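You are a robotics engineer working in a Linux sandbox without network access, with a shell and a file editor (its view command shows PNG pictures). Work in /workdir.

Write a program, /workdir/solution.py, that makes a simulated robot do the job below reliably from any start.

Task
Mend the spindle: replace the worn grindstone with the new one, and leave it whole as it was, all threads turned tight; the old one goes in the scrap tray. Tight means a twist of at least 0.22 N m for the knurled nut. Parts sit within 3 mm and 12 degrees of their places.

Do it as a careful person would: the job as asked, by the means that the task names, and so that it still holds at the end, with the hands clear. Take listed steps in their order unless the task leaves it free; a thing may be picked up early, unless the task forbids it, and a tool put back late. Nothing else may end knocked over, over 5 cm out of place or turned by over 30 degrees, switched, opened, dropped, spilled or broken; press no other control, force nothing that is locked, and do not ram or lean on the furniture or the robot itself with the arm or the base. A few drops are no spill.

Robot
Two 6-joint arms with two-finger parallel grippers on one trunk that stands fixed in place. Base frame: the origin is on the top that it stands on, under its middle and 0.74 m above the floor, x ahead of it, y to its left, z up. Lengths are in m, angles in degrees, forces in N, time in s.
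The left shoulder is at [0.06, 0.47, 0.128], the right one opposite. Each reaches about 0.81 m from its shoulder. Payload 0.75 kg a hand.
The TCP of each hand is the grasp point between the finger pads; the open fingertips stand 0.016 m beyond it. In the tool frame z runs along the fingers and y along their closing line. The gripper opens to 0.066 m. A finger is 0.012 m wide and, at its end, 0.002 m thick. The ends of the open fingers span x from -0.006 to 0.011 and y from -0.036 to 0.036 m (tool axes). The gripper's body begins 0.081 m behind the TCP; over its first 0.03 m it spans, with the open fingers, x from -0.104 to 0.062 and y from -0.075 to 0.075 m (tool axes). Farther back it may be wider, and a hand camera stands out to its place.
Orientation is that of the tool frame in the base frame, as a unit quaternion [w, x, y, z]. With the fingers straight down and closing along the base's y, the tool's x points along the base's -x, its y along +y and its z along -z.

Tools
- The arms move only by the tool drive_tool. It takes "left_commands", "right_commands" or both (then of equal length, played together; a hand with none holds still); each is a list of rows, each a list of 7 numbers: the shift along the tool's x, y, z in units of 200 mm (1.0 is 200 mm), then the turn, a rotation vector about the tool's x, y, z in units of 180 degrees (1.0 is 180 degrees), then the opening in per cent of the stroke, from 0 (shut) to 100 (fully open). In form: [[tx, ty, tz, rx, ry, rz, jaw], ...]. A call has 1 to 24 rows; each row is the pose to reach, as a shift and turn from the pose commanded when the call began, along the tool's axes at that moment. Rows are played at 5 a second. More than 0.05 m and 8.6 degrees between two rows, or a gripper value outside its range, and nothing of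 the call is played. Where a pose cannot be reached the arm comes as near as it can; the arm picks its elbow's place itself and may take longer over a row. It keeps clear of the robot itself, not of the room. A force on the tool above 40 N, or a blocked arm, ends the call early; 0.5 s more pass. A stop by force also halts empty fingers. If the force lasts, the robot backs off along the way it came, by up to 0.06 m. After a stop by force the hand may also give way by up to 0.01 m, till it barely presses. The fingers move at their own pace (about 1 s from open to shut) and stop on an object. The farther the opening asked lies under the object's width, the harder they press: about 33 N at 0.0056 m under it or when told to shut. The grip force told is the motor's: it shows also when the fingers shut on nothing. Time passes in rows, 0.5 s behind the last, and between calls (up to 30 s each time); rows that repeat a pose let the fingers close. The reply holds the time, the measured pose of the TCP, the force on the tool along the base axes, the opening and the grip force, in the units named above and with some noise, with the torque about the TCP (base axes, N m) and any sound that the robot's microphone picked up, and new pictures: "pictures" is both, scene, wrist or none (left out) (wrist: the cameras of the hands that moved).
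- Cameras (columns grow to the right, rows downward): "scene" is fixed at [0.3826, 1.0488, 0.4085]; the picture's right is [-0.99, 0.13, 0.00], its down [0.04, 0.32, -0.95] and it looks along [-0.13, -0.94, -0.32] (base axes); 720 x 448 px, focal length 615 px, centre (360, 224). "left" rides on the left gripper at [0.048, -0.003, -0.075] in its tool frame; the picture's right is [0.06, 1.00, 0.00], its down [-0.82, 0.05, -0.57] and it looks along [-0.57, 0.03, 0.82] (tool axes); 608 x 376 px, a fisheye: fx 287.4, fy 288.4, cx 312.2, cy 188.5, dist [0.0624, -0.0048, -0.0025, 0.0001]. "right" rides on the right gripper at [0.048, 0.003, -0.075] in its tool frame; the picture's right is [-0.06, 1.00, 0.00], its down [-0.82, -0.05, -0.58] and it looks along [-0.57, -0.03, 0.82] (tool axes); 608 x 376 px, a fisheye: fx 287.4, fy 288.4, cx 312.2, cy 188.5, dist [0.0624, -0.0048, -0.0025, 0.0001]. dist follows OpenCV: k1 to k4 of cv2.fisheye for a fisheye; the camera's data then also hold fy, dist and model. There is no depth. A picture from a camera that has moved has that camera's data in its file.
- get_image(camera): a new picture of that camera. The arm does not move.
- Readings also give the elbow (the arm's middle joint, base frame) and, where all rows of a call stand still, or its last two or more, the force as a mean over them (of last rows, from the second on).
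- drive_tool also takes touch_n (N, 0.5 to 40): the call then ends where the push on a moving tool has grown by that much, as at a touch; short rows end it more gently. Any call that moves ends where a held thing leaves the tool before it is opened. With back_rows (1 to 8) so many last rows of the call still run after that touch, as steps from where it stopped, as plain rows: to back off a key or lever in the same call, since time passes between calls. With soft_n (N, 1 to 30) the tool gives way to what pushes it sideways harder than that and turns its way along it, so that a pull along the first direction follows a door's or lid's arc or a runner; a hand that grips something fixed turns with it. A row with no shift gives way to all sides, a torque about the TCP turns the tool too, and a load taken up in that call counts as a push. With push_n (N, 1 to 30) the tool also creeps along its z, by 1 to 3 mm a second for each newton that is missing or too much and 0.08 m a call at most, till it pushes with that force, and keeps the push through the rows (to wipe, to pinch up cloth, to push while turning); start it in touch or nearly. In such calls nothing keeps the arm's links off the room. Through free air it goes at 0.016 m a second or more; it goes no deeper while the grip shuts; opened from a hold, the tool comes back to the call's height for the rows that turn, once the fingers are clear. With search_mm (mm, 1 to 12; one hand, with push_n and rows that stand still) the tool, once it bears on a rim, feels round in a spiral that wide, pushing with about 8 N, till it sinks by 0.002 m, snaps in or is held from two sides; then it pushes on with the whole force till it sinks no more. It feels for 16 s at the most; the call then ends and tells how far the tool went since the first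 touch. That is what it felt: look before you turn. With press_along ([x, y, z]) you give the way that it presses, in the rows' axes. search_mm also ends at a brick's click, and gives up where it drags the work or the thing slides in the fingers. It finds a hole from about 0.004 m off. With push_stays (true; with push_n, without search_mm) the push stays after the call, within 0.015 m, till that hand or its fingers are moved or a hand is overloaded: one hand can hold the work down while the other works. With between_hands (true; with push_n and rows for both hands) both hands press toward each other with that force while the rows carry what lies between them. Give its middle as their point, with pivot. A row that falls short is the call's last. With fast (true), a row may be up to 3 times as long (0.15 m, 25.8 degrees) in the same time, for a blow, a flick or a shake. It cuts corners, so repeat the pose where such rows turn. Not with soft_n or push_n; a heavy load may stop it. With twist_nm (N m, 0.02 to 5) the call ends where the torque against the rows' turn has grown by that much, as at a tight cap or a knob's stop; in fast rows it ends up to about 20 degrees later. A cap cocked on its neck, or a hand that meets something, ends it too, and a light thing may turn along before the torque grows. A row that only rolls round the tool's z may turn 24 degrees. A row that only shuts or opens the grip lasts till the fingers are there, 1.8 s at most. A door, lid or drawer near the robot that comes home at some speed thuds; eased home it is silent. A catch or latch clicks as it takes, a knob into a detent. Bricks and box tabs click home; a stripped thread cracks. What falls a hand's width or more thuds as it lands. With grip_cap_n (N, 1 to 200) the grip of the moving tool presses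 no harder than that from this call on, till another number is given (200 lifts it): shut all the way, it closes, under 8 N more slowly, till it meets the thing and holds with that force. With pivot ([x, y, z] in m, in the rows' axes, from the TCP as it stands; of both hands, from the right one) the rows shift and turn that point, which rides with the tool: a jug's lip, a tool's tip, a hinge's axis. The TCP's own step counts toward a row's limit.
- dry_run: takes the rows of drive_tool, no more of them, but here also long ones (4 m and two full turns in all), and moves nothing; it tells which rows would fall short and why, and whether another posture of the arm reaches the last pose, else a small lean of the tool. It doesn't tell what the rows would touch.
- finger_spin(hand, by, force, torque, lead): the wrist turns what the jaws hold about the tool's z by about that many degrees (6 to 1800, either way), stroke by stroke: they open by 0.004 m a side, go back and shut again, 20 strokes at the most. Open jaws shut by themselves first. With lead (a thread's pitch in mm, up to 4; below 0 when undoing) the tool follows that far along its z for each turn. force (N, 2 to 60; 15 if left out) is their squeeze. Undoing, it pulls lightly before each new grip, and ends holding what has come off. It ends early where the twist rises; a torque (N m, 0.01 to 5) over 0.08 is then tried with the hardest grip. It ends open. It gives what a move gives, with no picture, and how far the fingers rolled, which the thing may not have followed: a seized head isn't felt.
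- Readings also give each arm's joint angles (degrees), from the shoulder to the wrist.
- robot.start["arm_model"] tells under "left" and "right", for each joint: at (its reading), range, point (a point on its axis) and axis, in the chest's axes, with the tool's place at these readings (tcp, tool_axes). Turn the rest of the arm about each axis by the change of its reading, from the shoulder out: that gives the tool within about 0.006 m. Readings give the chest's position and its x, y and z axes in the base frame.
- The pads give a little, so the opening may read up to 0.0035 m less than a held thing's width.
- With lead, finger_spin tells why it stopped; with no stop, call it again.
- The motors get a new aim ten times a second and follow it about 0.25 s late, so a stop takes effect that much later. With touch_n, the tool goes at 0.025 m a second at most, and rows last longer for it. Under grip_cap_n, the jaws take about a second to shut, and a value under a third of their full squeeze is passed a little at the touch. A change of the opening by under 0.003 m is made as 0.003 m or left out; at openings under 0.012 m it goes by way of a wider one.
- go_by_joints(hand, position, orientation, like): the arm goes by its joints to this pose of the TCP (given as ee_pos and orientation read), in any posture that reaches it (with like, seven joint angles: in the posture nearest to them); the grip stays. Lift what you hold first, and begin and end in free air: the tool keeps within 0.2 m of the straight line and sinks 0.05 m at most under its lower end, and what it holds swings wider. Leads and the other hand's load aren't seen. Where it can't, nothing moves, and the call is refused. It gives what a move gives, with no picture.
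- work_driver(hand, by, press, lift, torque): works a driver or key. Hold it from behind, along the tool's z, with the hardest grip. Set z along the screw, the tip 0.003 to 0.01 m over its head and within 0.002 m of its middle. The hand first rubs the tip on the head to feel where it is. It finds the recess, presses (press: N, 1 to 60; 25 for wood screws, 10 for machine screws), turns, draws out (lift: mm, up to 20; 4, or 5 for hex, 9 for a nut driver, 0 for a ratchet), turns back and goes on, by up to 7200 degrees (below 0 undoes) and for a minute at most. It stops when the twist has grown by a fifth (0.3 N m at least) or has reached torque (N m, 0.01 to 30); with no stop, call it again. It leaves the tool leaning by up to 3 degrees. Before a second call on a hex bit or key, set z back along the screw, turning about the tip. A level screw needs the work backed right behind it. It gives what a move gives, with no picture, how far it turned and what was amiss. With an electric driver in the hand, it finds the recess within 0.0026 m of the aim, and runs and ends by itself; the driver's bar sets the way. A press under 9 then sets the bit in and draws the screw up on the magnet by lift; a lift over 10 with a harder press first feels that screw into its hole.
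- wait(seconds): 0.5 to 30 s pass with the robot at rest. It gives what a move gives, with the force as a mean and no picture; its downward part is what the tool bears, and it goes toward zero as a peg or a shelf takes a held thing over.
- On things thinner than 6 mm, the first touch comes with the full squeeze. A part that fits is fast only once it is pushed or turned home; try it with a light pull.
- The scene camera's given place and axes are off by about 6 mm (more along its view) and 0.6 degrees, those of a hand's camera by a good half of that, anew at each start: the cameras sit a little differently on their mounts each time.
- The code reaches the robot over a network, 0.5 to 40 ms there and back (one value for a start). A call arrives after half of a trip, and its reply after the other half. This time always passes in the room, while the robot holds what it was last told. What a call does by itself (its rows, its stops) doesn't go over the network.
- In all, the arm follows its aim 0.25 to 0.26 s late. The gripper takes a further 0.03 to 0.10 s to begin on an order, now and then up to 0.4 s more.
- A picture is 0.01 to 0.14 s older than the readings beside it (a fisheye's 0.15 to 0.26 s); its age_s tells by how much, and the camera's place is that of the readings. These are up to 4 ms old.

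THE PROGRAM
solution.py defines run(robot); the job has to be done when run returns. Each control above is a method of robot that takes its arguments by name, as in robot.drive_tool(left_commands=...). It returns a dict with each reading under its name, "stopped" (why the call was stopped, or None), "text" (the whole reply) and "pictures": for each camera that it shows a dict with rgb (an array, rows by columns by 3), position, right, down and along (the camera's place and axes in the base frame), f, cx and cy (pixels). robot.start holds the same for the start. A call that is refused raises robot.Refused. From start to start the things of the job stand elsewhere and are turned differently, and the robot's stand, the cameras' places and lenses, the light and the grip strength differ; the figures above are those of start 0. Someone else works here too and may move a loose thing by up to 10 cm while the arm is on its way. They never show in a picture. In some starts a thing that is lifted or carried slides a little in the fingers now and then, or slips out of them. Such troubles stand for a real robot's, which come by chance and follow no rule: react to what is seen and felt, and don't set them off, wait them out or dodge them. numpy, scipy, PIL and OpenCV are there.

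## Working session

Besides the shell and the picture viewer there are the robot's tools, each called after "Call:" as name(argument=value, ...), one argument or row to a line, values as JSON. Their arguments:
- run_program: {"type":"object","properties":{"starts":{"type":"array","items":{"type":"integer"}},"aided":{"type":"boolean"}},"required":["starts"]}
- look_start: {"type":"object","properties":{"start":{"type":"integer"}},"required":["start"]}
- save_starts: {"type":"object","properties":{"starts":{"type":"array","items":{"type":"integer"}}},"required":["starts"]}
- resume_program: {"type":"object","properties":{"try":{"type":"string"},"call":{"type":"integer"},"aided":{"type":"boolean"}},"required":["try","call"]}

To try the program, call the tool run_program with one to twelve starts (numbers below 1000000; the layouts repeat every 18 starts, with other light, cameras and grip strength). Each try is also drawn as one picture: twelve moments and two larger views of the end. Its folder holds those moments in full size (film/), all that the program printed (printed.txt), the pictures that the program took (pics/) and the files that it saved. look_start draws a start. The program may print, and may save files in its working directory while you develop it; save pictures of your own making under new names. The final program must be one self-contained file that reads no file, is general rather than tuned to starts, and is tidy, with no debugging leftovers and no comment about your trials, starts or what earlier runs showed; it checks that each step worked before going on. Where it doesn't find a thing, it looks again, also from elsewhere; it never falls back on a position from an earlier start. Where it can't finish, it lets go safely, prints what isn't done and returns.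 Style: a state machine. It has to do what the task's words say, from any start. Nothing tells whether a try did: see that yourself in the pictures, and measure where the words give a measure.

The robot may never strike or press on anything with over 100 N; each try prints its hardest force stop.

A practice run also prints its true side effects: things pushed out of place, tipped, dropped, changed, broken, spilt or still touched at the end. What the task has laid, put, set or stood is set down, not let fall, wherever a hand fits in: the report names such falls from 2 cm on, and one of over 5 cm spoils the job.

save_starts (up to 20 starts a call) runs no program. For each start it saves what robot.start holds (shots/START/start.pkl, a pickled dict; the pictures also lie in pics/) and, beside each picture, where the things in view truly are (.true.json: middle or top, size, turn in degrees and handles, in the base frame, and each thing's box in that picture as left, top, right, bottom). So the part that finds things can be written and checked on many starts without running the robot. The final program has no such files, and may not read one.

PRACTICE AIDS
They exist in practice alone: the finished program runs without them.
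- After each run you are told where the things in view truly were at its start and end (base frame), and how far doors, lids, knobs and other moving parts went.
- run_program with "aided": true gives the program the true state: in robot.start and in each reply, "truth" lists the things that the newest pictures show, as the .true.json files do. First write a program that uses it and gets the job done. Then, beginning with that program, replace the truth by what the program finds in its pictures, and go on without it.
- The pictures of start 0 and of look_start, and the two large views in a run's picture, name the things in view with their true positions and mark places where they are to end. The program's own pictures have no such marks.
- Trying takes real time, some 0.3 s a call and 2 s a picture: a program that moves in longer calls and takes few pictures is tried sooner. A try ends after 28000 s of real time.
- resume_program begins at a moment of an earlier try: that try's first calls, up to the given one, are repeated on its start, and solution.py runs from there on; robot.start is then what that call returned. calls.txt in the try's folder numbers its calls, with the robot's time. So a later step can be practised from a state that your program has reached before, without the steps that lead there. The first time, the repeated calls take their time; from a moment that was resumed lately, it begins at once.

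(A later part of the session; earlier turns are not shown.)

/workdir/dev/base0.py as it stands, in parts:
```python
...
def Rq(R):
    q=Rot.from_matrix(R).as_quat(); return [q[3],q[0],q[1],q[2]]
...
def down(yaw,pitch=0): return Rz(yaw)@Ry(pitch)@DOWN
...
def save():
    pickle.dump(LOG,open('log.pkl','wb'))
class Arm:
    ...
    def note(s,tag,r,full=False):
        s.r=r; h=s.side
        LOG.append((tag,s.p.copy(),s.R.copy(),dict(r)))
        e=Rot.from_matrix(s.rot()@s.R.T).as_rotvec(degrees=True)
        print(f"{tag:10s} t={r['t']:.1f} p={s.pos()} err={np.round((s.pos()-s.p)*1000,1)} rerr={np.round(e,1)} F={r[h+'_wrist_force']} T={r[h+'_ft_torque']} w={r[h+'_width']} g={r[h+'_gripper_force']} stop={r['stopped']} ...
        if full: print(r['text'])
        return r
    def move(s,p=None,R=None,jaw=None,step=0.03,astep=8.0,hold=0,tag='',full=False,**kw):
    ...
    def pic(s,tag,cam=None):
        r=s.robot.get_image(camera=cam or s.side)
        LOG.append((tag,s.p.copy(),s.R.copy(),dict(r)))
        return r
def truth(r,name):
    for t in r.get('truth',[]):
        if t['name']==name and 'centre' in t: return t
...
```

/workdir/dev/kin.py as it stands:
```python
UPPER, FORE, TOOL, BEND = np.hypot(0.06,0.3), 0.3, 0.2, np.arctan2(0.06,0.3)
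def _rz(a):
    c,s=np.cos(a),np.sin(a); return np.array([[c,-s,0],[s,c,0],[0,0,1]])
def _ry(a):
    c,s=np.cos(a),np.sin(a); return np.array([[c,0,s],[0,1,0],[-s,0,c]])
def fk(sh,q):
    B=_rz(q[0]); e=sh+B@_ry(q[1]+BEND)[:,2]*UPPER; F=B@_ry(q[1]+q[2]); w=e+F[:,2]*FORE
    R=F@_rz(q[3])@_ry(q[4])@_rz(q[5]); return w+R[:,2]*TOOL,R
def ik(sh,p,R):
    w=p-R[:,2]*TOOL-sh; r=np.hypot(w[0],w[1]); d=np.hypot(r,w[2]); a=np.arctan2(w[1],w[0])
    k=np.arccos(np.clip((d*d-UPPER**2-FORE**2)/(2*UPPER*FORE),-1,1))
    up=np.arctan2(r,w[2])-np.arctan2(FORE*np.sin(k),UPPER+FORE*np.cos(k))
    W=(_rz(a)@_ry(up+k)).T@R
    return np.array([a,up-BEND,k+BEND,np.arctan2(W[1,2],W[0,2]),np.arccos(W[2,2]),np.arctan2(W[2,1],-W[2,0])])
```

View /workdir/view/m.png

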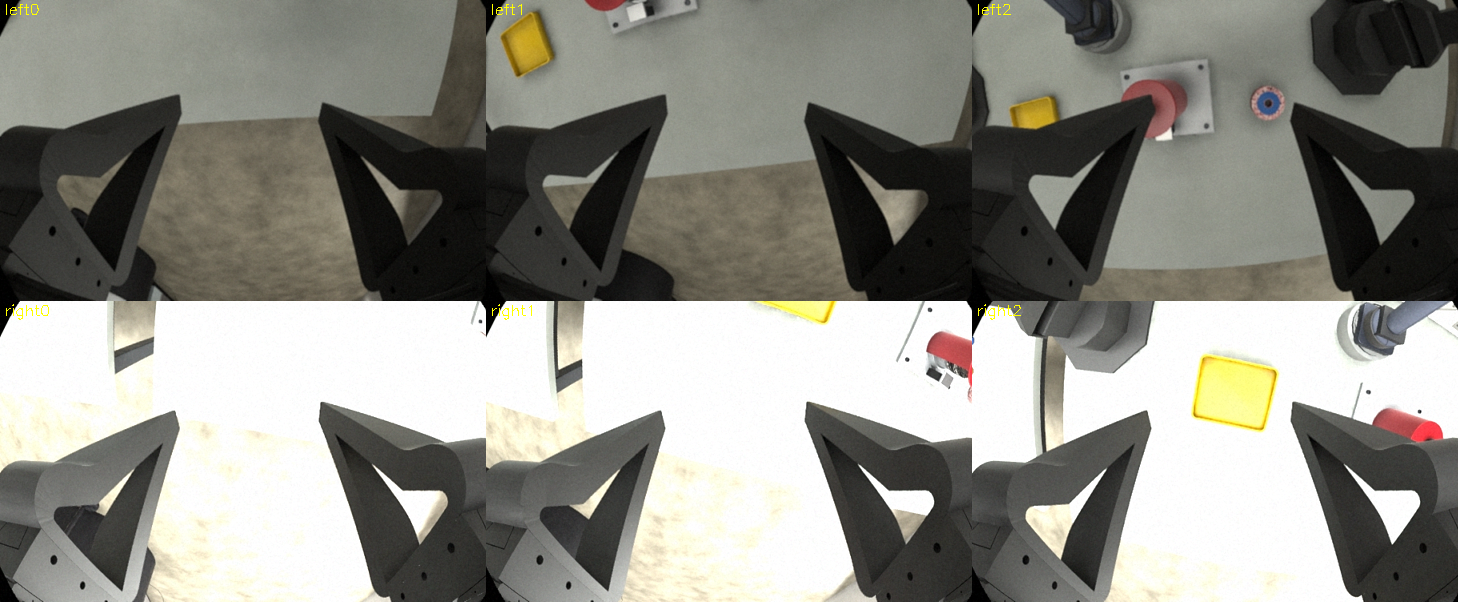

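```bash
cd /workdir; cat dev/e5.py; ls runs/006_start0; tail -40 runs/006_start0/calls.txt | cut -c1-150; tail -30 runs/006_start0/printed.txt | cut -c1-220
```

```text
def brief(r): print('\n'.join(l for l in r['text'].split('\n') if not l.startswith(('right_','chest','left_','t:'))))
def rel(a,p,R=None,**kw):
    """move so that the reading should become p, R"""
    R=a.rot() if R is None else R
    return a.move(a.p+np.array(p)-a.pos(),R@a.rot().T@a.R,**kw)
def setdown(a,name,xy,z,D):
    rel(a,[*xy,a.pos()[2]],D,tag='carry')
    rel(a,[*xy,z+0.02],D,tag='lower',hold=1); a.pic(name+'_low')
    z0=a.pos()[2]
    a.move(a.p+[0,0,-0.035],tag='touch',step=0.004,touch_n=3); a.p=a.pos()
    a.r['truth']=a.pic(name+'_touch')['truth']; tr(a,name)
    a.move(jaw=100,tag='open',hold=1); a.pic(name+'_open')
    a.move(a.p+[0,0,0.04],tag='up',hold=1); a.pic(name+'_up')
    a.move(a.p+[0,0,0.13],tag='up',hold=1); a.r['truth']=a.pic(name+'_high')['truth']; tr(a,name)
def look(a,S,D,name):
    rel(a,S+[-0.03,0.03,0.17],D,tag='look',hold=2); a.pic(name+'1')
    rel(a,S+[-0.06,0.06,0.10],D,tag='look',hold=2); a.pic(name+'2')
    rel(a,S+[-0.04,0.04,0.15],D,tag='look',hold=2)
    rel(a,S+[0,0,0.14],D,tag='look',hold=2); settle(a,S+[0,0,0.14],D,n=1); a.pic(name+'3'); a.pic(name,'scene')
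def run(robot):
    a=Arm(robot,'left'); D=down(-45); S=np.array([0.2495,0.1805,0])
    a.move(jaw=0,tag='shut',hold=2); a.pic('nutgrip')
    a.move(a.p+[0,0,0.025],tag='lift',step=0.005,hold=1); a.r['truth']=a.pic('nutlift')['truth']; tr(a,'knurled nut')
    a.move(a.p+[0,0,0.03],tag='lift',hold=1)
    rel(a,S+[0,0,0.17],D,hold=1); a.pic('nutheld170')
    setdown(a,'knurled nut',(0.17,0.31),0.016,D)
    look(a,S,D,'f')
    rel(a,S+[0,0,0.107],D,hold=1); a.pic('fopen')
    a.move(jaw=0,tag='shut',hold=2); a.pic('fgrip')
    a.move(a.p+[0,0,0.045],tag='lift',step=0.005,hold=1); a.r['truth']=a.pic('flift')['truth']; tr(a,'clamp flange')
    a.move(a.p+[0,0,0.03],tag='lift',hold=1)
    setdown(a,'clamp flange',(0.11,0.22),0.02,D)
    look(a,S,D,'w')
    rel(a,S+[0,0,0.10],D,hold=1); rel(a,S+[0,0,0.082],D,hold=1,step=0.005); a.pic('wopen')
    a.move(jaw=0,tag='shut',hold=2); a.pic('wgrip')
    a.move(a.p+[0,0,0.07],tag='lift',step=0.005,hold=1); a.r['truth']=a.pic('wlift')['truth']; tr(a,'worn grindstone')
    a.move(a.p+[0,0,0.06],tag='lift',hold=1)
    rel(a,[0.45,0.2,0.21],D)
    setdown(a,'worn grindstone',(0.453,0.396),0.025,down(0))
    rel(a,[0.42,0.36,0.25],D)
    rel(a,S+[0,0,0.25],D)
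    look(a,S,D,'b')
    save()
calls.txt
film
film.png
log.pkl
pics
printed.txt
solution.py
120 584.6 s drive_tool
121 584.6 s get_image
122 586.3 s drive_tool
123 586.3 s get_image
124 587.6 s drive_tool
125 589.1 s drive_tool
126 590.0 s drive_tool
127 590.0 s get_image
128 590.0 s get_image
129 591.2 s drive_tool
130 592.7 s drive_tool
131 592.7 s get_image
132 594.4 s drive_tool
133 594.4 s get_image
134 598.1 s drive_tool
135 598.1 s get_image
136 599.4 s drive_tool
137 601.3 s drive_tool
138 603.2 s drive_tool
139 605.1 s drive_tool
140 605.1 s get_image
141 607.7 s drive_tool
142 607.7 s get_image
143 608.8 s drive_tool
144 608.8 s get_image
145 609.9 s drive_tool
146 609.9 s get_image
147 611.6 s drive_tool
148 611.6 s get_image
149 613.4 s drive_tool
150 615.7 s drive_tool
151 617.4 s drive_tool
152 617.4 s get_image
153 618.9 s drive_tool
154 618.9 s get_image
155 620.2 s drive_tool
156 621.8 s drive_tool
157 622.7 s drive_tool
158 622.7 s get_image
159 622.7 s get_image
up         t=582.0 p=[0.1223 0.2167 0.1821] err=[-0.6  1.3 -7.2] rerr=[ 0.2 -0.9 -0.1] F=[-0.2, 0.4, -3.7] T=[-0.19, 0.03, -0.04] w=0.066 g=0.1 stop=None
up         t=582.9 p=[0.1209 0.2182 0.228 ] err=[ -2.    2.8 -91.3] rerr=[ 0.2 -0.9 -0.1] F=[1.3, -0.6, -2.3] T=[-0.18, 0.03, 0.0] w=0.066 g=0.0 stop=None
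      clamp flange [0.119, 0.21, 0.007] [0.04, 0.04, 0.014] yaw -137.0 tilt 0 [0.0, 0.014]
look       t=584.6 p=[0.2182 0.2085 0.1817] err=[ -3.3   0.8 -79.6] rerr=[-0.7 -0.9  0.2] F=[-0.2, 1.0, 1.8] T=[0.19, 0.06, 0.01] w=0.066 g=0.0 stop=None
look       t=586.3 p=[0.1954 0.2393 0.0971] err=[  2.6  -0.4 -82.5] rerr=[-0.3 -0.5 -0. ] F=[3.0, -3.4, 1.4] T=[0.18, 0.14, 0.04] w=0.066 g=0.1 stop=None
look       t=587.6 p=[0.2056 0.2229 0.1455] err=[ -1.3   2.  -87. ] rerr=[-0.2 -0.4 -0.2] F=[-1.3, 2.2, -4.2] T=[-0.23, -0.07, 0.01] w=0.066 g=0.0 stop=None
look       t=589.1 p=[0.2483 0.1793 0.146 ] err=[ -2.5   0.8 -81. ] rerr=[-0.5 -0.5 -0.4] F=[-3.2, 3.6, -2.6] T=[-0.18, -0.07, 0.01] w=0.066 g=0.0 stop=None
settle     t=590.0 p=[0.2505 0.1787 0.1448] err=[ -1.5  -1.  -76.2] rerr=[-1.1 -0.9 -0.2] F=[1.7, -0.9, 3.8] T=[0.16, 0.14, 0.02] w=0.066 g=0.0 stop=None
           t=591.2 p=[0.252  0.1799 0.0998] err=[  1.   -1.6 -76.4] rerr=[-0.9 -0.7  0.1] F=[0.2, -0.4, 2.5] T=[0.15, 0.11, 0.0] w=0.066 g=0.0 stop=None
           t=592.7 p=[0.2504 0.1808 0.0821] err=[  1.9  -1.3 -76.3] rerr=[-0.9 -0.8  0. ] F=[1.4, -1.0, 3.5] T=[0.16, 0.13, 0.06] w=0.066 g=0.0 stop=None
shut       t=594.4 p=[0.25   0.1806 0.0808] err=[  1.5  -1.5 -77.6] rerr=[-0.9 -1.1  0.1] F=[2.6, -2.6, 8.3] T=[0.3, 0.13, 0.0] w=0.0573 g=33.0 stop=None
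lift       t=598.1 p=[0.2473 0.1847 0.1382] err=[ -1.2   2.6 -90.2] rerr=[ 0.6 -0.   0. ] F=[0.0, -0.5, -5.2] T=[-0.15, -0.06, 0.02] w=0.0573 g=32.4 stop=None
      worn grindstone [0.245, 0.181, 0.131] [0.058, 0.058, 0.025] yaw -135.0 tilt 2 [0.117, 0.144]
lift       t=599.4 p=[0.2468 0.1851 0.1974] err=[ -1.7   3.  -91. ] rerr=[ 0.6 -0.1  0.1] F=[0.7, -0.5, -5.4] T=[-0.16, -0.06, 0.0] w=0.0573 g=32.8 stop=None
           t=601.3 p=[0.451  0.2008 0.2204] err=[ -0.7   3.8 -80.6] rerr=[-0.3 -0.2 -0. ] F=[-7.1, 5.2, -6.0] T=[-0.02, -0.15, 0.06] w=0.0573 g=32.7 stop=None
carry      t=603.2 p=[0.4548 0.395  0.2119] err=[  1.1   2.8 -89.1] rerr=[-0.9  0.9 -0.1] F=[8.4, -0.8, 1.6] T=[0.12, 0.15, 0.0] w=0.0573 g=32.4 stop=None
lower      t=605.1 p=[0.4533 0.3895 0.055 ] err=[  1.4  -3.7 -79.1] rerr=[-1.  -0.5  0.1] F=[1.6, 0.3, 2.0] T=[-0.03, 0.21, 0.03] w=0.0573 g=32.5 stop=None
touch      t=607.7 p=[0.4544 0.3892 0.0239] err=[  2.5  -4.  -75.2] rerr=[-1.1 -0.7  0.1] F=[2.8, -0.5, 1.8] T=[0.04, -0.08, 0.04] w=0.0573 g=32.8 stop=stopped in row 9 (left hand): the force on the tool changed by as mu
      worn grindstone [0.454, 0.388, 0.017] [0.058, 0.058, 0.025] yaw -90.0 tilt 0 [0.004, 0.029]
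open       t=608.8 p=[0.4532 0.3893 0.0239] err=[-1.2  0.1  0. ] rerr=[-1.  -0.4  0.2] F=[2.3, -1.0, -1.4] T=[-0.07, -0.18, 0.06] w=0.066 g=0.0 stop=None
up         t=609.9 p=[0.449  0.3902 0.0554] err=[-5.4  1.  -8.5] rerr=[-0.6  0.9  0.2] F=[-0.7, -0.7, -3.3] T=[-0.07, -0.18, -0.01] w=0.066 g=0.0 stop=None
up         t=611.6 p=[0.4524 0.3912 0.187 ] err=[-2.   2.  -6.9] rerr=[-0.6  0.8  0.2] F=[-0.3, -0.5, -3.0] T=[-0.09, -0.2, 0.05] w=0.066 g=0.1 stop=None
      worn grindstone [0.454, 0.388, 0.017] [0.058, 0.058, 0.025] yaw -90.0 tilt 0 [0.004, 0.029]
           t=613.4 p=[0.4187 0.3633 0.2502] err=[-3.3  5.3 -6.7] rerr=[-0.7  0.6  0.3] F=[-0.7, 0.3, -4.8] T=[0.02, -0.2, 0.0] w=0.066 g=0.2 stop=None
           t=615.7 p=[0.2475 0.1795 0.2573] err=[-5.3  4.3  0.6] rerr=[-0.6 -0.4 -0.4] F=[-3.3, 4.4, -3.2] T=[-0.14, -0.02, 0.0] w=0.066 g=0.0 stop=None
look       t=617.4 p=[0.2235 0.2101 0.1696] err=[-1.3  3.9  0.2] rerr=[-0.1 -0.7 -0. ] F=[3.6, -5.4, 1.6] T=[0.24, 0.05, 0.01] w=0.066 g=0.0 stop=None
look       t=618.9 p=[0.1912 0.2407 0.1014] err=[0.4 4.1 1.6] rerr=[-0.1 -0.8 -0.2] F=[2.2, -4.7, 0.6] T=[0.19, 0.07, -0.04] w=0.066 g=0.1 stop=None
look       t=620.2 p=[0.2048 0.224  0.1493] err=[-4.3  7.6  0.9] rerr=[-0.5 -1.  -0.3] F=[-2.7, 3.8, -2.5] T=[-0.14, -0.17, 0.03] w=0.066 g=0.1 stop=None
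look       t=621.8 p=[0.2471 0.1805 0.1402] err=[-6.7  7.6  1.1] rerr=[-0.4 -0.8 -0.3] F=[-2.7, 3.4, -1.5] T=[-0.01, -0.09, -0.06] w=0.066 g=0.0 stop=None
settle     t=622.7 p=[0.2501 0.1803 0.1396] err=[-6.1  7.4  0.7] rerr=[-0.3 -0.5 -0.2] F=[-3.1, 4.4, -1.4] T=[0.04, -0.08, -0.04] w=0.066 g=0.1 stop=None
```

```bash
cd /workdir; cat > dev/e10.py <<'EOF'
_out=open('out.txt','w')
def print(*a): _out.write(' '.join(str(x) for x in a)+'\n'); _out.flush()
def brief(r): print('\n'.join(l for l in r['text'].split('\n') if not l.startswith(('right_','chest','left_','t:'))))
def sync(a,p,R):
    r=a.robot.go_by_joints(hand=a.side,position=[float(v) for v in p],orientation=[float(v) for v in Rq(R)]); a.p,a.R=np.array(p,float),R; a.note('sync',r)
def see(a,name,tag):
    r=a.pic(tag); t=truth(r,name)
    if t: print('     ',name,t['centre'],'yaw',t['yaw'],'tilt',t['tilt'],t['foot_top_z'])
    else: print('     ',name,'unseen')
    return t
def pick(a,name,xy,z,D):
    a.move([a.p[0],a.p[1],0.22],tag='up'); a.move([*xy,0.22],D,jaw=100,tag='over'); a.move([*xy,z+0.06],hold=1,tag='down'); see(a,name,name+'_over')
    a.move([*xy,z],hold=1,step=0.015,tag='down'); a.pic(name+'_open')
    a.move(jaw=0,hold=2,tag='shut'); see(a,name,name+'_grip')
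    a.move([*xy,0.2],hold=1,tag='lift'); return see(a,name,name+'_lift')
def over(a,name,S,zfoot,D):
    t=see(a,name,'x'); a.move([a.p[0]+S[0]-t['centre'][0],a.p[1]+S[1]-t['centre'][1],a.p[2]],D,hold=1,tag='carry')
    t=see(a,name,'x'); a.move(a.p+[0,0,zfoot-t['foot_top_z'][0]],hold=1,tag='down')
    for i in range(4):
        t=see(a,name,name+'_above'); e=np.array(S[:2])-t['centre'][:2]
        if np.abs(e).max()<0.0007: break
        a.move(a.p+[0,0,0.012],tag='b'); a.move(a.p+[e[0],e[1],-0.012],hold=1,tag='corr')
def run(robot):
    a=Arm(robot,'left'); D=down(-45); S=np.array([0.2475,0.1768,0])
    sync(a,[0.25,0.18,0.2],D)
    pick(a,'new grindstone',(0.169,0.063),0.022,D)
    over(a,'new grindstone',S,0.117,D)
    for k in range(7):
        a.move(a.p+[0,0,-0.01],step=0.005,hold=1,tag='insert'); see(a,'new grindstone','ins%d'%k)
    a.move(jaw=100,hold=1,tag='open'); see(a,'new grindstone','stone_open')
    pick(a,'clamp flange',(0.119+0.003,0.21+0.004),0.022,D)
    over(a,'clamp flange',S,0.117,D)
    for k in range(4):
        a.move(a.p+[0,0,-0.01],step=0.005,hold=1,tag='insert'); see(a,'clamp flange','fins%d'%k)
    a.move(jaw=100,hold=1,tag='open'); see(a,'clamp flange','flange_open')
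    t=[t for t in robot.start['truth'] if t['name']=='knurled nut'] if 'truth' in robot.start else []
    a.move([a.p[0],a.p[1],0.22],tag='up'); a.move([0.17,0.31,0.22],hold=1); t=see(a,'knurled nut','x')
    pick(a,'knurled nut',(t['centre'][0]+0.003,t['centre'][1]+0.004),0.019,D)
    over(a,'knurled nut',S,0.117,D)
    for k in range(3):
        a.move(a.p+[0,0,-0.005],step=0.005,hold=1,tag='insert'); see(a,'knurled nut','nins%d'%k)
    save()
EOF
cat dev/base0.py dev/kin.py dev/e10.py > solution.py
```

```text
(no output)
```

Call:
resume_program(
  try="006_start0",
  call=157,
  aided=true,
)

```text
start 0: the program ran to its end; ended at 700 s after 114 calls; force stops 0; side effects: none; picture: runs/011_start0/film.png
truly, at the start (base frame, m): new grindstone middle [0.165, 0.057, 0.013], turned 56.0 degrees; clamp flange middle [0.247, 0.177, 0.093], turned -135.0 degrees; knurled nut middle [0.247, 0.177, 0.107], turned -135.0 degrees; wheel guard middle [0.248, 0.177, 0.08], turned -135.0 degrees; worn grindstone middle [0.247, 0.177, 0.074], turned -135.0 degrees; scrap tray top [0.453, 0.396, 0.004], turned -135.0 degrees; scrap tray middle [0.453, 0.396, 0.011], turned -135.0 degrees; leaflet middle [0.398, 0.029, 0.133], turned -136.0 degrees
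truly, at the end (base frame, m): new grindstone middle [0.248, 0.177, 0.074], turned 57.0 degrees; clamp flange middle [0.119, 0.21, 0.007], turned -137.0 degrees; knurled nut middle [0.167, 0.307, 0.007], turned 94.0 degrees; wheel guard middle [0.33, 0.318, 0.068], turned -121.0 degrees; worn grindstone middle [0.454, 0.388, 0.017], turned -90.0 degrees; scrap tray top [0.453, 0.396, 0.004], turned -135.0 degrees; leaflet middle [0.398, 0.029, 0.133], turned -136.0 degrees
```

```bash
cd /workdir; cut -c1-175 runs/011_start0/out.txt | sed 's/stop=None//' | head -150
```

```text
sync       t=623.6 p=[0.2496 0.1815 0.1871] err=[ -0.4   1.5 -12.9] rerr=[1.5 1.1 0.2] F=[0.3, 0.1, -3.9] T=[-0.16, -0.08, -0.01] w=0.066 g=0.1 
up         t=624.3 p=[0.2497 0.1812 0.2063] err=[ -0.3   1.2 -13.7] rerr=[1.5 1.1 0.2] F=[-0.5, -1.3, -3.3] T=[-0.14, -0.07, -0.01] w=0.066 g=0.1 
over       t=625.8 p=[0.1657 0.0645 0.2133] err=[-3.3  1.5 -6.7] rerr=[ 0.9  0.5 -0. ] F=[-1.7, 6.8, -2.8] T=[-0.19, 0.0, 0.01] w=0.066 g=0.1 
down       t=627.5 p=[0.1686 0.0622 0.0804] err=[-0.4 -0.8 -1.6] rerr=[0.4 0.3 0.1] F=[0.6, -1.1, 3.5] T=[0.17, 0.09, 0.08] w=0.066 g=0.0 
      new grindstone [0.165, 0.057, 0.013] yaw 56.0 tilt 0 [0.0, 0.025]
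down       t=629.0 p=[0.169  0.0629 0.021 ] err=[ 0.  -0.1 -1. ] rerr=[0.4 0.2 0.1] F=[0.3, -1.6, 2.0] T=[0.21, 0.06, 0.01] w=0.066 g=0.1 
shut       t=630.4 p=[0.1693 0.0628 0.0208] err=[ 0.3 -0.2 -1.2] rerr=[ 0.3  0.2 -0. ] F=[0.1, -0.6, 6.3] T=[0.05, -0.04, -0.01] w=0.0565 g=32.7 
      new grindstone [0.166, 0.059, 0.013] yaw 57.0 tilt 0 [0.0, 0.025]
lift       t=632.3 p=[0.1701 0.0664 0.184 ] err=[  1.1   3.4 -16. ] rerr=[ 2.3  0.8 -0. ] F=[0.2, 0.0, -4.3] T=[-0.16, -0.12, 0.0] w=0.0565 g=32.4 
      new grindstone [0.166, 0.062, 0.175] yaw 57.0 tilt 2 [0.161, 0.189]
      new grindstone [0.166, 0.062, 0.175] yaw 57.0 tilt 2 [0.162, 0.189]
carry      t=634.0 p=[0.2503 0.1774 0.1919] err=[-0.2 -0.4 -8.1] rerr=[1.4 1.2 0.1] F=[3.1, -6.3, 0.6] T=[0.18, 0.08, 0.01] w=0.0565 g=32.9 
      new grindstone [0.248, 0.173, 0.183] yaw 57.0 tilt 1 [0.17, 0.197]
down       t=635.1 p=[0.2486 0.1797 0.1456] err=[-1.9  1.9 -1.4] rerr=[0.4 0.4 0.1] F=[1.3, -0.2, 2.3] T=[0.16, 0.12, 0.04] w=0.0565 g=33.4 
      new grindstone [0.246, 0.176, 0.137] yaw 57.0 tilt 0 [0.125, 0.15]
b          t=635.9 p=[0.2469 0.1822 0.1491] err=[-3.6  4.4 -9.9] rerr=[1.3 1.1 0.1] F=[-1.7, 1.3, -4.2] T=[-0.18, -0.06, 0.04] w=0.0565 g=33.5 
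corr       t=636.8 p=[0.249  0.1802 0.1457] err=[-3.   1.6 -1.3] rerr=[0.5 0.5 0.1] F=[0.0, -1.6, 1.6] T=[0.14, 0.16, -0.02] w=0.0565 g=32.8 
      new grindstone [0.246, 0.176, 0.137] yaw 57.0 tilt 0 [0.125, 0.15]
b          t=637.5 p=[0.248  0.1819 0.1499] err=[-4.   3.3 -9.1] rerr=[1.3 1.  0.1] F=[-1.5, 2.5, -4.7] T=[-0.17, -0.1, 0.0] w=0.0565 g=33.3 
corr       t=638.4 p=[0.2501 0.1799 0.146 ] err=[-3.4  0.5 -1. ] rerr=[0.4 0.3 0.1] F=[0.3, -1.0, 1.4] T=[0.13, 0.15, 0.05] w=0.0565 g=33.2 
      new grindstone [0.248, 0.176, 0.138] yaw 57.0 tilt 0 [0.125, 0.15]
b          t=639.1 p=[0.2494 0.1831 0.1486] err=[ -4.1   3.7 -10.4] rerr=[1.3 1.  0.1] F=[-1.9, 1.5, -4.1] T=[-0.22, -0.06, 0.05] w=0.0565 g=32.9 
corr       t=640.0 p=[0.2509 0.1815 0.1443] err=[-2.1  1.3 -2.7] rerr=[0.4 0.4 0.1] F=[0.5, -1.6, 0.6] T=[0.14, 0.16, -0.02] w=0.0565 g=33.0 
      new grindstone [0.248, 0.178, 0.136] yaw 57.0 tilt 0 [0.123, 0.148]
b          t=640.7 p=[0.2493 0.1837 0.1476] err=[ -3.7   3.5 -11.4] rerr=[1.3 1.  0.1] F=[-1.3, 2.3, -4.5] T=[-0.17, -0.09, 0.02] w=0.0565 g=33.0 
corr       t=641.6 p=[0.2506 0.1813 0.1445] err=[-1.9  2.3 -2.5] rerr=[0.4 0.4 0.1] F=[0.2, -1.1, 1.8] T=[0.14, 0.14, -0.03] w=0.0565 g=32.1 
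insert     t=642.9 p=[0.2508 0.1796 0.1351] err=[-1.7  0.6 -1.9] rerr=[0.4 0.4 0.1] F=[0.0, -0.5, 2.3] T=[0.16, 0.17, -0.01] w=0.0565 g=32.7 
      new grindstone [0.248, 0.176, 0.127] yaw 57.0 tilt 0 [0.114, 0.139]
insert     t=644.2 p=[0.2508 0.1797 0.1249] err=[-1.7  0.7 -2.1] rerr=[0.4 0.4 0.1] F=[0.4, -0.8, 1.7] T=[0.12, 0.17, 0.0] w=0.0565 g=33.1 
      new grindstone [0.248, 0.176, 0.116] yaw 57.0 tilt 0 [0.104, 0.129]
insert     t=645.4 p=[0.2501 0.1801 0.1155] err=[-2.4  1.1 -1.5] rerr=[0.4 0.3 0.1] F=[0.4, -0.7, 1.9] T=[0.15, 0.14, -0.01] w=0.0565 g=33.1 
      new grindstone [0.248, 0.176, 0.107] yaw 57.0 tilt 0 [0.094, 0.12]
insert     t=646.5 p=[0.2504 0.1804 0.1053] err=[-2.1  1.4 -1.7] rerr=[ 0.5  0.5 -0. ] F=[-1.2, -0.4, 1.8] T=[0.17, 0.1, 0.01] w=0.0565 g=33.2 
      new grindstone [0.248, 0.177, 0.097] yaw 57.0 tilt 0 [0.084, 0.11]
insert     t=647.6 p=[0.2503 0.1803 0.0958] err=[-2.2  1.3 -1.2] rerr=[ 0.5  0.5 -0. ] F=[-1.6, -0.8, 2.1] T=[0.17, 0.1, 0.0] w=0.0565 g=32.6 
      new grindstone [0.248, 0.177, 0.087] yaw 57.0 tilt 0 [0.074, 0.1]
insert     t=648.7 p=[0.25   0.1803 0.0854] err=[-2.5  1.3 -1.6] rerr=[ 0.6  0.6 -0. ] F=[-0.8, 0.9, 2.6] T=[0.16, 0.09, 0.02] w=0.0565 g=33.2 
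      new grindstone [0.248, 0.177, 0.077] yaw 57.0 tilt 1 [0.064, 0.09]
insert     t=649.8 p=[0.2504 0.1805 0.0818] err=[-2.1  1.5  4.8] rerr=[ 0.4  0.3 -0.2] F=[-4.8, 5.4, 19.9] T=[0.33, 0.22, -0.05] w=0.0565 g=32.7 
      new grindstone [0.248, 0.177, 0.074] yaw 57.0 tilt 0 [0.061, 0.086]
open       t=650.9 p=[0.2519 0.1793 0.0768] err=[-0.6  0.3 -0.2] rerr=[ 0.1  0.2 -0. ] F=[0.5, -0.1, 2.6] T=[0.16, 0.12, 0.07] w=0.066 g=0.2 
      new grindstone [0.248, 0.177, 0.074] yaw 57.0 tilt 0 [0.061, 0.086]
up         t=652.4 p=[0.2502 0.1806 0.2065] err=[ -2.3   1.6 -13.5] rerr=[ 1.3  1.1 -0.1] F=[0.0, -0.2, -3.9] T=[-0.13, -0.05, 0.01] w=0.066 g=0.1 
over       t=653.9 p=[0.1228 0.2118 0.2142] err=[ 0.8 -2.2 -5.8] rerr=[ 0.3  0.2 -0.2] F=[0.7, -5.6, 2.6] T=[-0.21, -0.02, 0.0] w=0.066 g=0.1 
down       t=654.6 p=[0.12   0.2134 0.1946] err=[ -2.   -0.6 112.6] rerr=[ 0.3  0.2 -0.2] F=[0.6, -1.4, 2.9] T=[0.16, 0.12, 0.03] w=0.066 g=0.1 
      clamp flange [0.119, 0.21, 0.007] yaw -137.0 tilt 0 [0.0, 0.014]
down       t=656.1 p=[0.1196 0.2147 0.1356] err=[ -2.4   0.7 113.6] rerr=[ 0.   0.1 -0.2] F=[0.1, -0.9, 2.2] T=[0.16, 0.11, 0.03] w=0.066 g=0.0 
shut       t=658.0 p=[0.1204 0.2151 0.1338] err=[ -1.6   1.1 111.8] rerr=[ 0.3  0.2 -0. ] F=[-0.9, 0.1, 1.0] T=[0.02, -0.04, -0.02] w=0.0 g=26.0 
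      clamp flange [0.119, 0.21, 0.007] yaw -137.0 tilt 0 [0.0, 0.014]
lift       t=658.8 p=[0.1194 0.2172 0.1516] err=[ -2.6   3.2 -48.4] rerr=[ 1.3  0.5 -0. ] F=[-0.6, 0.5, -3.1] T=[-0.17, 0.03, -0.03] w=0.0 g=25.5 
      clamp flange [0.119, 0.21, 0.007] yaw -137.0 tilt 0 [0.0, 0.014]
      clamp flange [0.119, 0.21, 0.007] yaw -137.0 tilt 0 [0.0, 0.014]
carry      t=660.5 p=[0.2478 0.1834 0.1552] err=[ -2.7   2.6 -44.8] rerr=[ 0.7  0.6 -0. ] F=[-3.3, 4.5, -1.1] T=[-0.18, -0.12, 0.0] w=0.0 g=25.3 
      clamp flange [0.119, 0.21, 0.007] yaw -137.0 tilt 0 [0.0, 0.014]
down       t=662.0 p=[0.2485 0.1821 0.2677] err=[ -2.    1.3 -49.3] rerr=[ 1.1  0.9 -0. ] F=[-1.7, 2.3, -3.7] T=[-0.13, -0.07, 0.04] w=0.0 g=25.9 
      clamp flange [0.119, 0.21, 0.007] yaw -137.0 tilt 0 [0.0, 0.014]
b          t=662.7 p=[0.2483 0.1828 0.2824] err=[ -2.2   2.  -46.6] rerr=[ 0.8  0.7 -0. ] F=[-2.3, 4.6, -4.3] T=[-0.18, -0.05, -0.01] w=0.0 g=25.7 
corr       t=664.4 p=[0.3776 0.1493 0.2685] err=[ -1.4   1.7 -48.5] rerr=[0.6 0.8 0.1] F=[-6.7, 6.6, -5.9] T=[-0.12, -0.14, 0.0] w=0.0 g=26.2 
      clamp flange [0.119, 0.21, 0.007] yaw -137.0 tilt 0 [0.0, 0.014]
b          t=665.1 p=[0.3787 0.1485 0.2812] err=[ -0.3   0.9 -47.8] rerr=[0.6 0.8 0.1] F=[-7.8, 7.7, -7.0] T=[-0.14, -0.12, -0.04] w=0.0 g=26.3 
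corr       t=666.1 p=[0.4221 0.1371 0.2764] err=[-85.4  22.7 -40.6] rerr=[0.6 0.8 0.1] F=[-3.7, 2.1, -1.1] T=[-0.12, -0.1, 0.0] w=0.0 g=25.4 
      clamp flange [0.119, 0.21, 0.007] yaw -137.0 tilt 0 [0.0, 0.014]
b          t=666.9 p=[0.4219 0.1375 0.2767] err=[-85.6  23.1 -52.3] rerr=[0.7 0.8 0.1] F=[-1.6, 2.3, 0.2] T=[-0.13, -0.1, -0.03] w=0.0 g=25.9 
corr       t=667.5 p=[0.4225 0.1372 0.2778] err=[-213.5   56.   -39.2] rerr=[ 0.5  0.7 -0. ] F=[-1.9, 1.0, 0.8] T=[-0.06, 0.06, -0.04] w=0.0 g=25.8 
      clamp flange [0.119, 0.21, 0.007] yaw -137.0 tilt 0 [0.0, 0.014]
b          t=668.3 p=[0.4218 0.1378 0.2794] err=[-214.2   56.6  -49.6] rerr=[ 0.4  0.6 -0. ] F=[-2.0, 1.8, 0.3] T=[-0.13, -0.12, -0.01] w=0.0 g=25.8 
corr       t=669.0 p=[0.4229 0.1378 0.2794] err=[-341.6   89.8  -37.6] rerr=[ 0.4  0.3 -0. ] F=[-1.3, 1.5, -0.5] T=[-0.14, -0.11, -0.06] w=0.0 g=25.7 
insert     t=670.3 p=[0.425  0.1362 0.2583] err=[-339.5   88.2  -48.7] rerr=[ 1.2  1.2 -0. ] F=[11.3, -10.4, 6.4] T=[0.11, 0.16, 0.01] w=0.0 g=25.6 
      clamp flange [0.119, 0.21, 0.007] yaw -137.0 tilt 0 [0.0, 0.014]
insert     t=671.6 p=[0.4257 0.1358 0.2482] err=[-338.8   87.8  -48.8] rerr=[ 1.2  1.2 -0. ] F=[10.5, -10.6, 6.6] T=[0.13, 0.21, -0.01] w=0.0 g=25.9 
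      clamp flange [0.119, 0.21, 0.007] yaw -137.0 tilt 0 [0.0, 0.014]
insert     t=672.9 p=[0.4259 0.1371 0.2393] err=[-338.6   89.1  -47.7] rerr=[ 1.1  1.2 -0. ] F=[11.5, -10.7, 5.8] T=[0.08, 0.2, -0.03] w=0.0 g=25.5 
      clamp flange [0.119, 0.21, 0.007] yaw -137.0 tilt 0 [0.0, 0.014]
insert     t=674.2 p=[0.4265 0.1372 0.2291] err=[-338.    89.2  -47.9] rerr=[ 1.2  1.2 -0. ] F=[11.6, -9.9, 5.4] T=[0.12, 0.17, -0.01] w=0.0 g=26.3 
      clamp flange [0.119, 0.21, 0.007] yaw -137.0 tilt 0 [0.0, 0.014]
open       t=675.9 p=[0.4252 0.1382 0.2302] err=[-339.3   90.2  -46.8] rerr=[ 1.   1.2 -0. ] F=[-3.3, 3.2, -4.1] T=[-0.16, -0.11, -0.02] w=0.0655 g=0.1 
      clamp flange [0.119, 0.21, 0.007] yaw -137.0 tilt 0 [0.0, 0.014]
up         t=676.8 p=[0.4242 0.1391 0.17  ] err=[-340.3   91.1  -50. ] rerr=[1.2 1.4 0.1] F=[8.8, -8.5, 2.8] T=[0.05, 0.09, 0.0] w=0.0655 g=0.2 
           t=679.7 p=[0.1063 0.2788 0.1821] err=[-63.7 -31.2 -37.9] rerr=[-0.2 -0.2 -0. ] F=[0.2, -4.4, 0.9] T=[-0.2, 0.0, 0.0] w=0.0655 g=0.1 
      knurled nut [0.167, 0.307, 0.007] yaw 94.0 tilt 0 [0.0, 0.014]
up         t=680.5 p=[0.1062 0.2792 0.1819] err=[-63.8 -30.8 -38.1] rerr=[-0.1 -0.3 -0. ] F=[1.5, -4.1, 1.1] T=[-0.21, -0.02, -0.01] w=0.0655 g=0.0 
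over       t=681.1 p=[0.1059 0.2805 0.1827] err=[-64.1 -30.5 -37.3] rerr=[-0.2 -0.2 -0. ] F=[0.6, -4.0, 1.4] T=[-0.24, -0.01, 0.02] w=0.0655 g=0.1 
down       t=682.2 p=[0.1054 0.2807 0.1161] err=[-64.6 -30.3  37.1] rerr=[-0.2 -0.3  0.1] F=[1.0, -0.4, 3.5] T=[0.2, 0.11, 0.02] w=0.0655 g=0.1 
      knurled nut [0.167, 0.307, 0.007] yaw 94.0 tilt 0 [0.0, 0.014]
down       t=683.0 p=[0.1054 0.2808 0.1159] err=[-64.6 -30.2  96.9] rerr=[-0.2 -0.3  0.1] F=[0.4, -0.3, 3.5] T=[0.18, 0.11, 0.02] w=0.0655 g=0.0 
shut       t=684.9 p=[0.1058 0.2809 0.1143] err=[-64.2 -30.1  95.3] rerr=[ 0.1 -0.4  0.1] F=[0.6, -2.7, 3.1] T=[0.15, 0.11, 0.0] w=0.0 g=23.8 
      knurled nut [0.167, 0.307, 0.007] yaw 94.0 tilt 0 [0.0, 0.014]
lift       t=685.6 p=[0.1052 0.281  0.1143] err=[-64.8 -30.  -85.7] rerr=[ 0.1 -0.4  0.1] F=[0.9, -0.4, 2.5] T=[0.03, 0.08, -0.03] w=0.0 g=23.5 
      knurled nut [0.167, 0.307, 0.007] yaw 94.0 tilt 0 [0.0, 0.014]
      knurled nut [0.167, 0.307, 0.007] yaw 94.0 tilt 0 [0.0, 0.014]
carry      t=687.5 p=[0.1864 0.1546 0.1123] err=[-64.1 -26.2 -87.7] rerr=[ 0.2 -0.3 -0. ] F=[-1.7, 5.4, -1.1] T=[-0.17, -0.06, 0.04] w=0.0 g=23.7 
      knurled nut [0.167, 0.307, 0.007] yaw 94.0 tilt 0 [0.0, 0.014]
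down       t=689.0 p=[0.1848 0.1523 0.2211] err=[-65.7 -28.5 -95.9] rerr=[1.1 0.  0.1] F=[0.1, 1.7, -3.6] T=[-0.17, -0.06, -0.01] w=0.0 g=24.1 
      knurled nut [0.167, 0.307, 0.007] yaw 94.0 tilt 0 [0.0, 0.014]
b          t=689.7 p=[0.185  0.1521 0.2346] err=[-65.5 -28.7 -94.4] rerr=[1.1 0.  0.1] F=[0.1, -0.1, -3.3] T=[-0.17, -0.03, 0.0] w=0.0 g=24.0 
corr       t=691.6 p=[0.2658 0.0223 0.2269] err=[-65.2 -28.3 -90.1] rerr=[ 0.4 -0.3  0.1] F=[-4.2, 8.8, -5.8] T=[-0.18, -0.13, 0.03] w=0.0 g=23.2 
      knurled nut [0.167, 0.307, 0.007] yaw 94.0 tilt 0 [0.0, 0.014]
b          t=692.4 p=[0.2662 0.0213 0.2383] err=[-64.8 -29.3 -90.7] rerr=[ 0.4 -0.3  0.2] F=[-4.5, 11.1, -6.0] T=[-0.16, -0.05, 0.03] w=0.0 g=23.8 
corr       t=693.4 p=[ 0.2784 -0.001   0.2368] err=[-133.1   78.6  -80.2] rerr=[ 0.4 -0.3  0.1] F=[-3.1, 6.1, -3.1] T=[-0.18, -0.11, 0.02] w=0.0 g=24.0 
      knurled nut [0.167, 0.307, 0.007] yaw 94.0 tilt 0 [0.0, 0.014]
b          t=694.1 p=[ 0.2783 -0.0002  0.2379] err=[-133.2   79.4  -91.1] rerr=[ 0.5 -0.2  0.1] F=[-2.3, 5.8, -2.8] T=[-0.13, -0.08, 0.03] w=0.0 g=24.0 
corr       t=694.8 p=[ 0.2784 -0.0002  0.2379] err=[-213.6  209.6  -79.1] rerr=[ 0.5 -0.2  0.1] F=[-2.0, 3.8, -2.3] T=[-0.2, -0.08, 0.04] w=0.0 g=24.0 
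      knurled nut [0.167, 0.307, 0.007] yaw 94.0 tilt 0 [0.0, 0.014]
b          t=695.5 p=[0.2777 0.0009 0.2411] err=[-214.3  210.7  -87.9] rerr=[ 0.4 -0.3  0.1] F=[-1.8, 5.7, -2.6] T=[-0.18, -0.11, -0.01] w=0.0 g=24.1 
corr       t=696.2 p=[0.2777 0.0009 0.2411] err=[-294.8  340.9  -75.9] rerr=[ 0.4 -0.3 -0. ] F=[0.9, 0.2, 0.9] T=[0.14, 0.06, 0.01] w=0.0 g=24.3 
insert     t=697.3 p=[ 0.279  -0.0008  0.2245] err=[-293.5  339.2  -87.5] rerr=[ 1.6  0.2 -0. ] F=[5.6, -12.9, 3.6] T=[0.2, 0.1, 0.06] w=0.0 g=24.1 
      knurled nut [0.167, 0.307, 0.007] yaw 94.0 tilt 0 [0.0, 0.014]
insert     t=698.4 p=[ 0.279  -0.0005  0.2193] err=[-293.5  339.5  -87.7] rerr=[ 1.6  0.2 -0. ] F=[6.1, -13.5, 4.8] T=[0.17, 0.09, 0.02] w=0.0 g=24.2 
      knurled nut [0.167, 0.307, 0.007] yaw 94.0 tilt 0 [0.0, 0.014]
insert     t=699.5 p=[ 0.279 -0.     0.214] err=[-293.5  340.   -88. ] rerr=[ 1.6  0.2 -0. ] F=[5.6, -13.9, 5.0] T=[0.22, 0.1, 0.0] w=0.0 g=24.1 
      knurled nut [0.167, 0.307, 0.007] yaw 94.0 tilt 0 [0.0, 0.014]
```

```bash
cd /workdir; grep -n "650.9\|652.4" runs/011_start0/calls.txt; python3 - <<'EOF'
s=open('dev/e10.py').read()
i=s.index("def run(robot)")
s=s[:i]+'''def run(robot):
    a=Arm(robot,'left'); D=down(-20,7); S=np.array([0.2475,0.1768,0])
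    sync(a,[0.25,0.18,0.21],down(-45))
    pick(a,'clamp flange',(0.119+0.002,0.21+0.004),0.021,D)
    over(a,'clamp flange',S,0.117,down(-45,7))
    for k in range(4):
        a.move(a.p+[0,0,-0.01],step=0.005,hold=1,tag='insert'); see(a,'clamp flange','fins%d'%k)
    a.move(jaw=100,hold=1,tag='open'); see(a,'clamp flange','flange_open'); D=down(-45)
    pick(a,'knurled nut',(0.167+0.003,0.307+0.004),0.019,D)
    over(a,'knurled nut',S,0.117,D)
    for k in range(3):
        a.move(a.p+[0,0,-0.005],step=0.005,hold=1,tag='insert'); see(a,'knurled nut','nins%d'%k)
    save()
'''
open('dev/e11.py','w').write(s)
EOF
cat dev/base0.py dev/kin.py dev/e11.py > solution.py
```

```text
199:199 650.9 s drive_tool
200:200 650.9 s get_image
201:201 652.4 s drive_tool
```

Call:
resume_program(
  try="011_start0",
  call=201,
  aided=true,
)

```text
start 0: the program ran to its end; ended at 707 s after 70 calls; force stops 0; side effects: none; picture: runs/012_start0/film.png
truly, at the start (base frame, m): new grindstone middle [0.165, 0.057, 0.013], turned 56.0 degrees; clamp flange middle [0.247, 0.177, 0.093], turned -135.0 degrees; knurled nut middle [0.247, 0.177, 0.107], turned -135.0 degrees; wheel guard middle [0.248, 0.177, 0.08], turned -135.0 degrees; worn grindstone middle [0.247, 0.177, 0.074], turned -135.0 degrees; scrap tray top [0.453, 0.396, 0.004], turned -135.0 degrees; scrap tray middle [0.453, 0.396, 0.011], turned -135.0 degrees; leaflet middle [0.398, 0.029, 0.133], turned -136.0 degrees
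truly, at the end (base frame, m): new grindstone middle [0.248, 0.177, 0.074], turned 57.0 degrees; clamp flange middle [0.236, 0.422, 0.007], turned 85.0 degrees; knurled nut middle [0.167, 0.307, 0.007], turned 94.0 degrees; wheel guard middle [0.33, 0.318, 0.068], turned -121.0 degrees; worn grindstone middle [0.454, 0.388, 0.017], turned -90.0 degrees; scrap tray top [0.453, 0.396, 0.004], turned -135.0 degrees; scrap tray middle [0.453, 0.396, 0.011], turned -135.0 degrees; leaflet middle [0.414, -0.005, 0.133], turned -128.0 degrees
```

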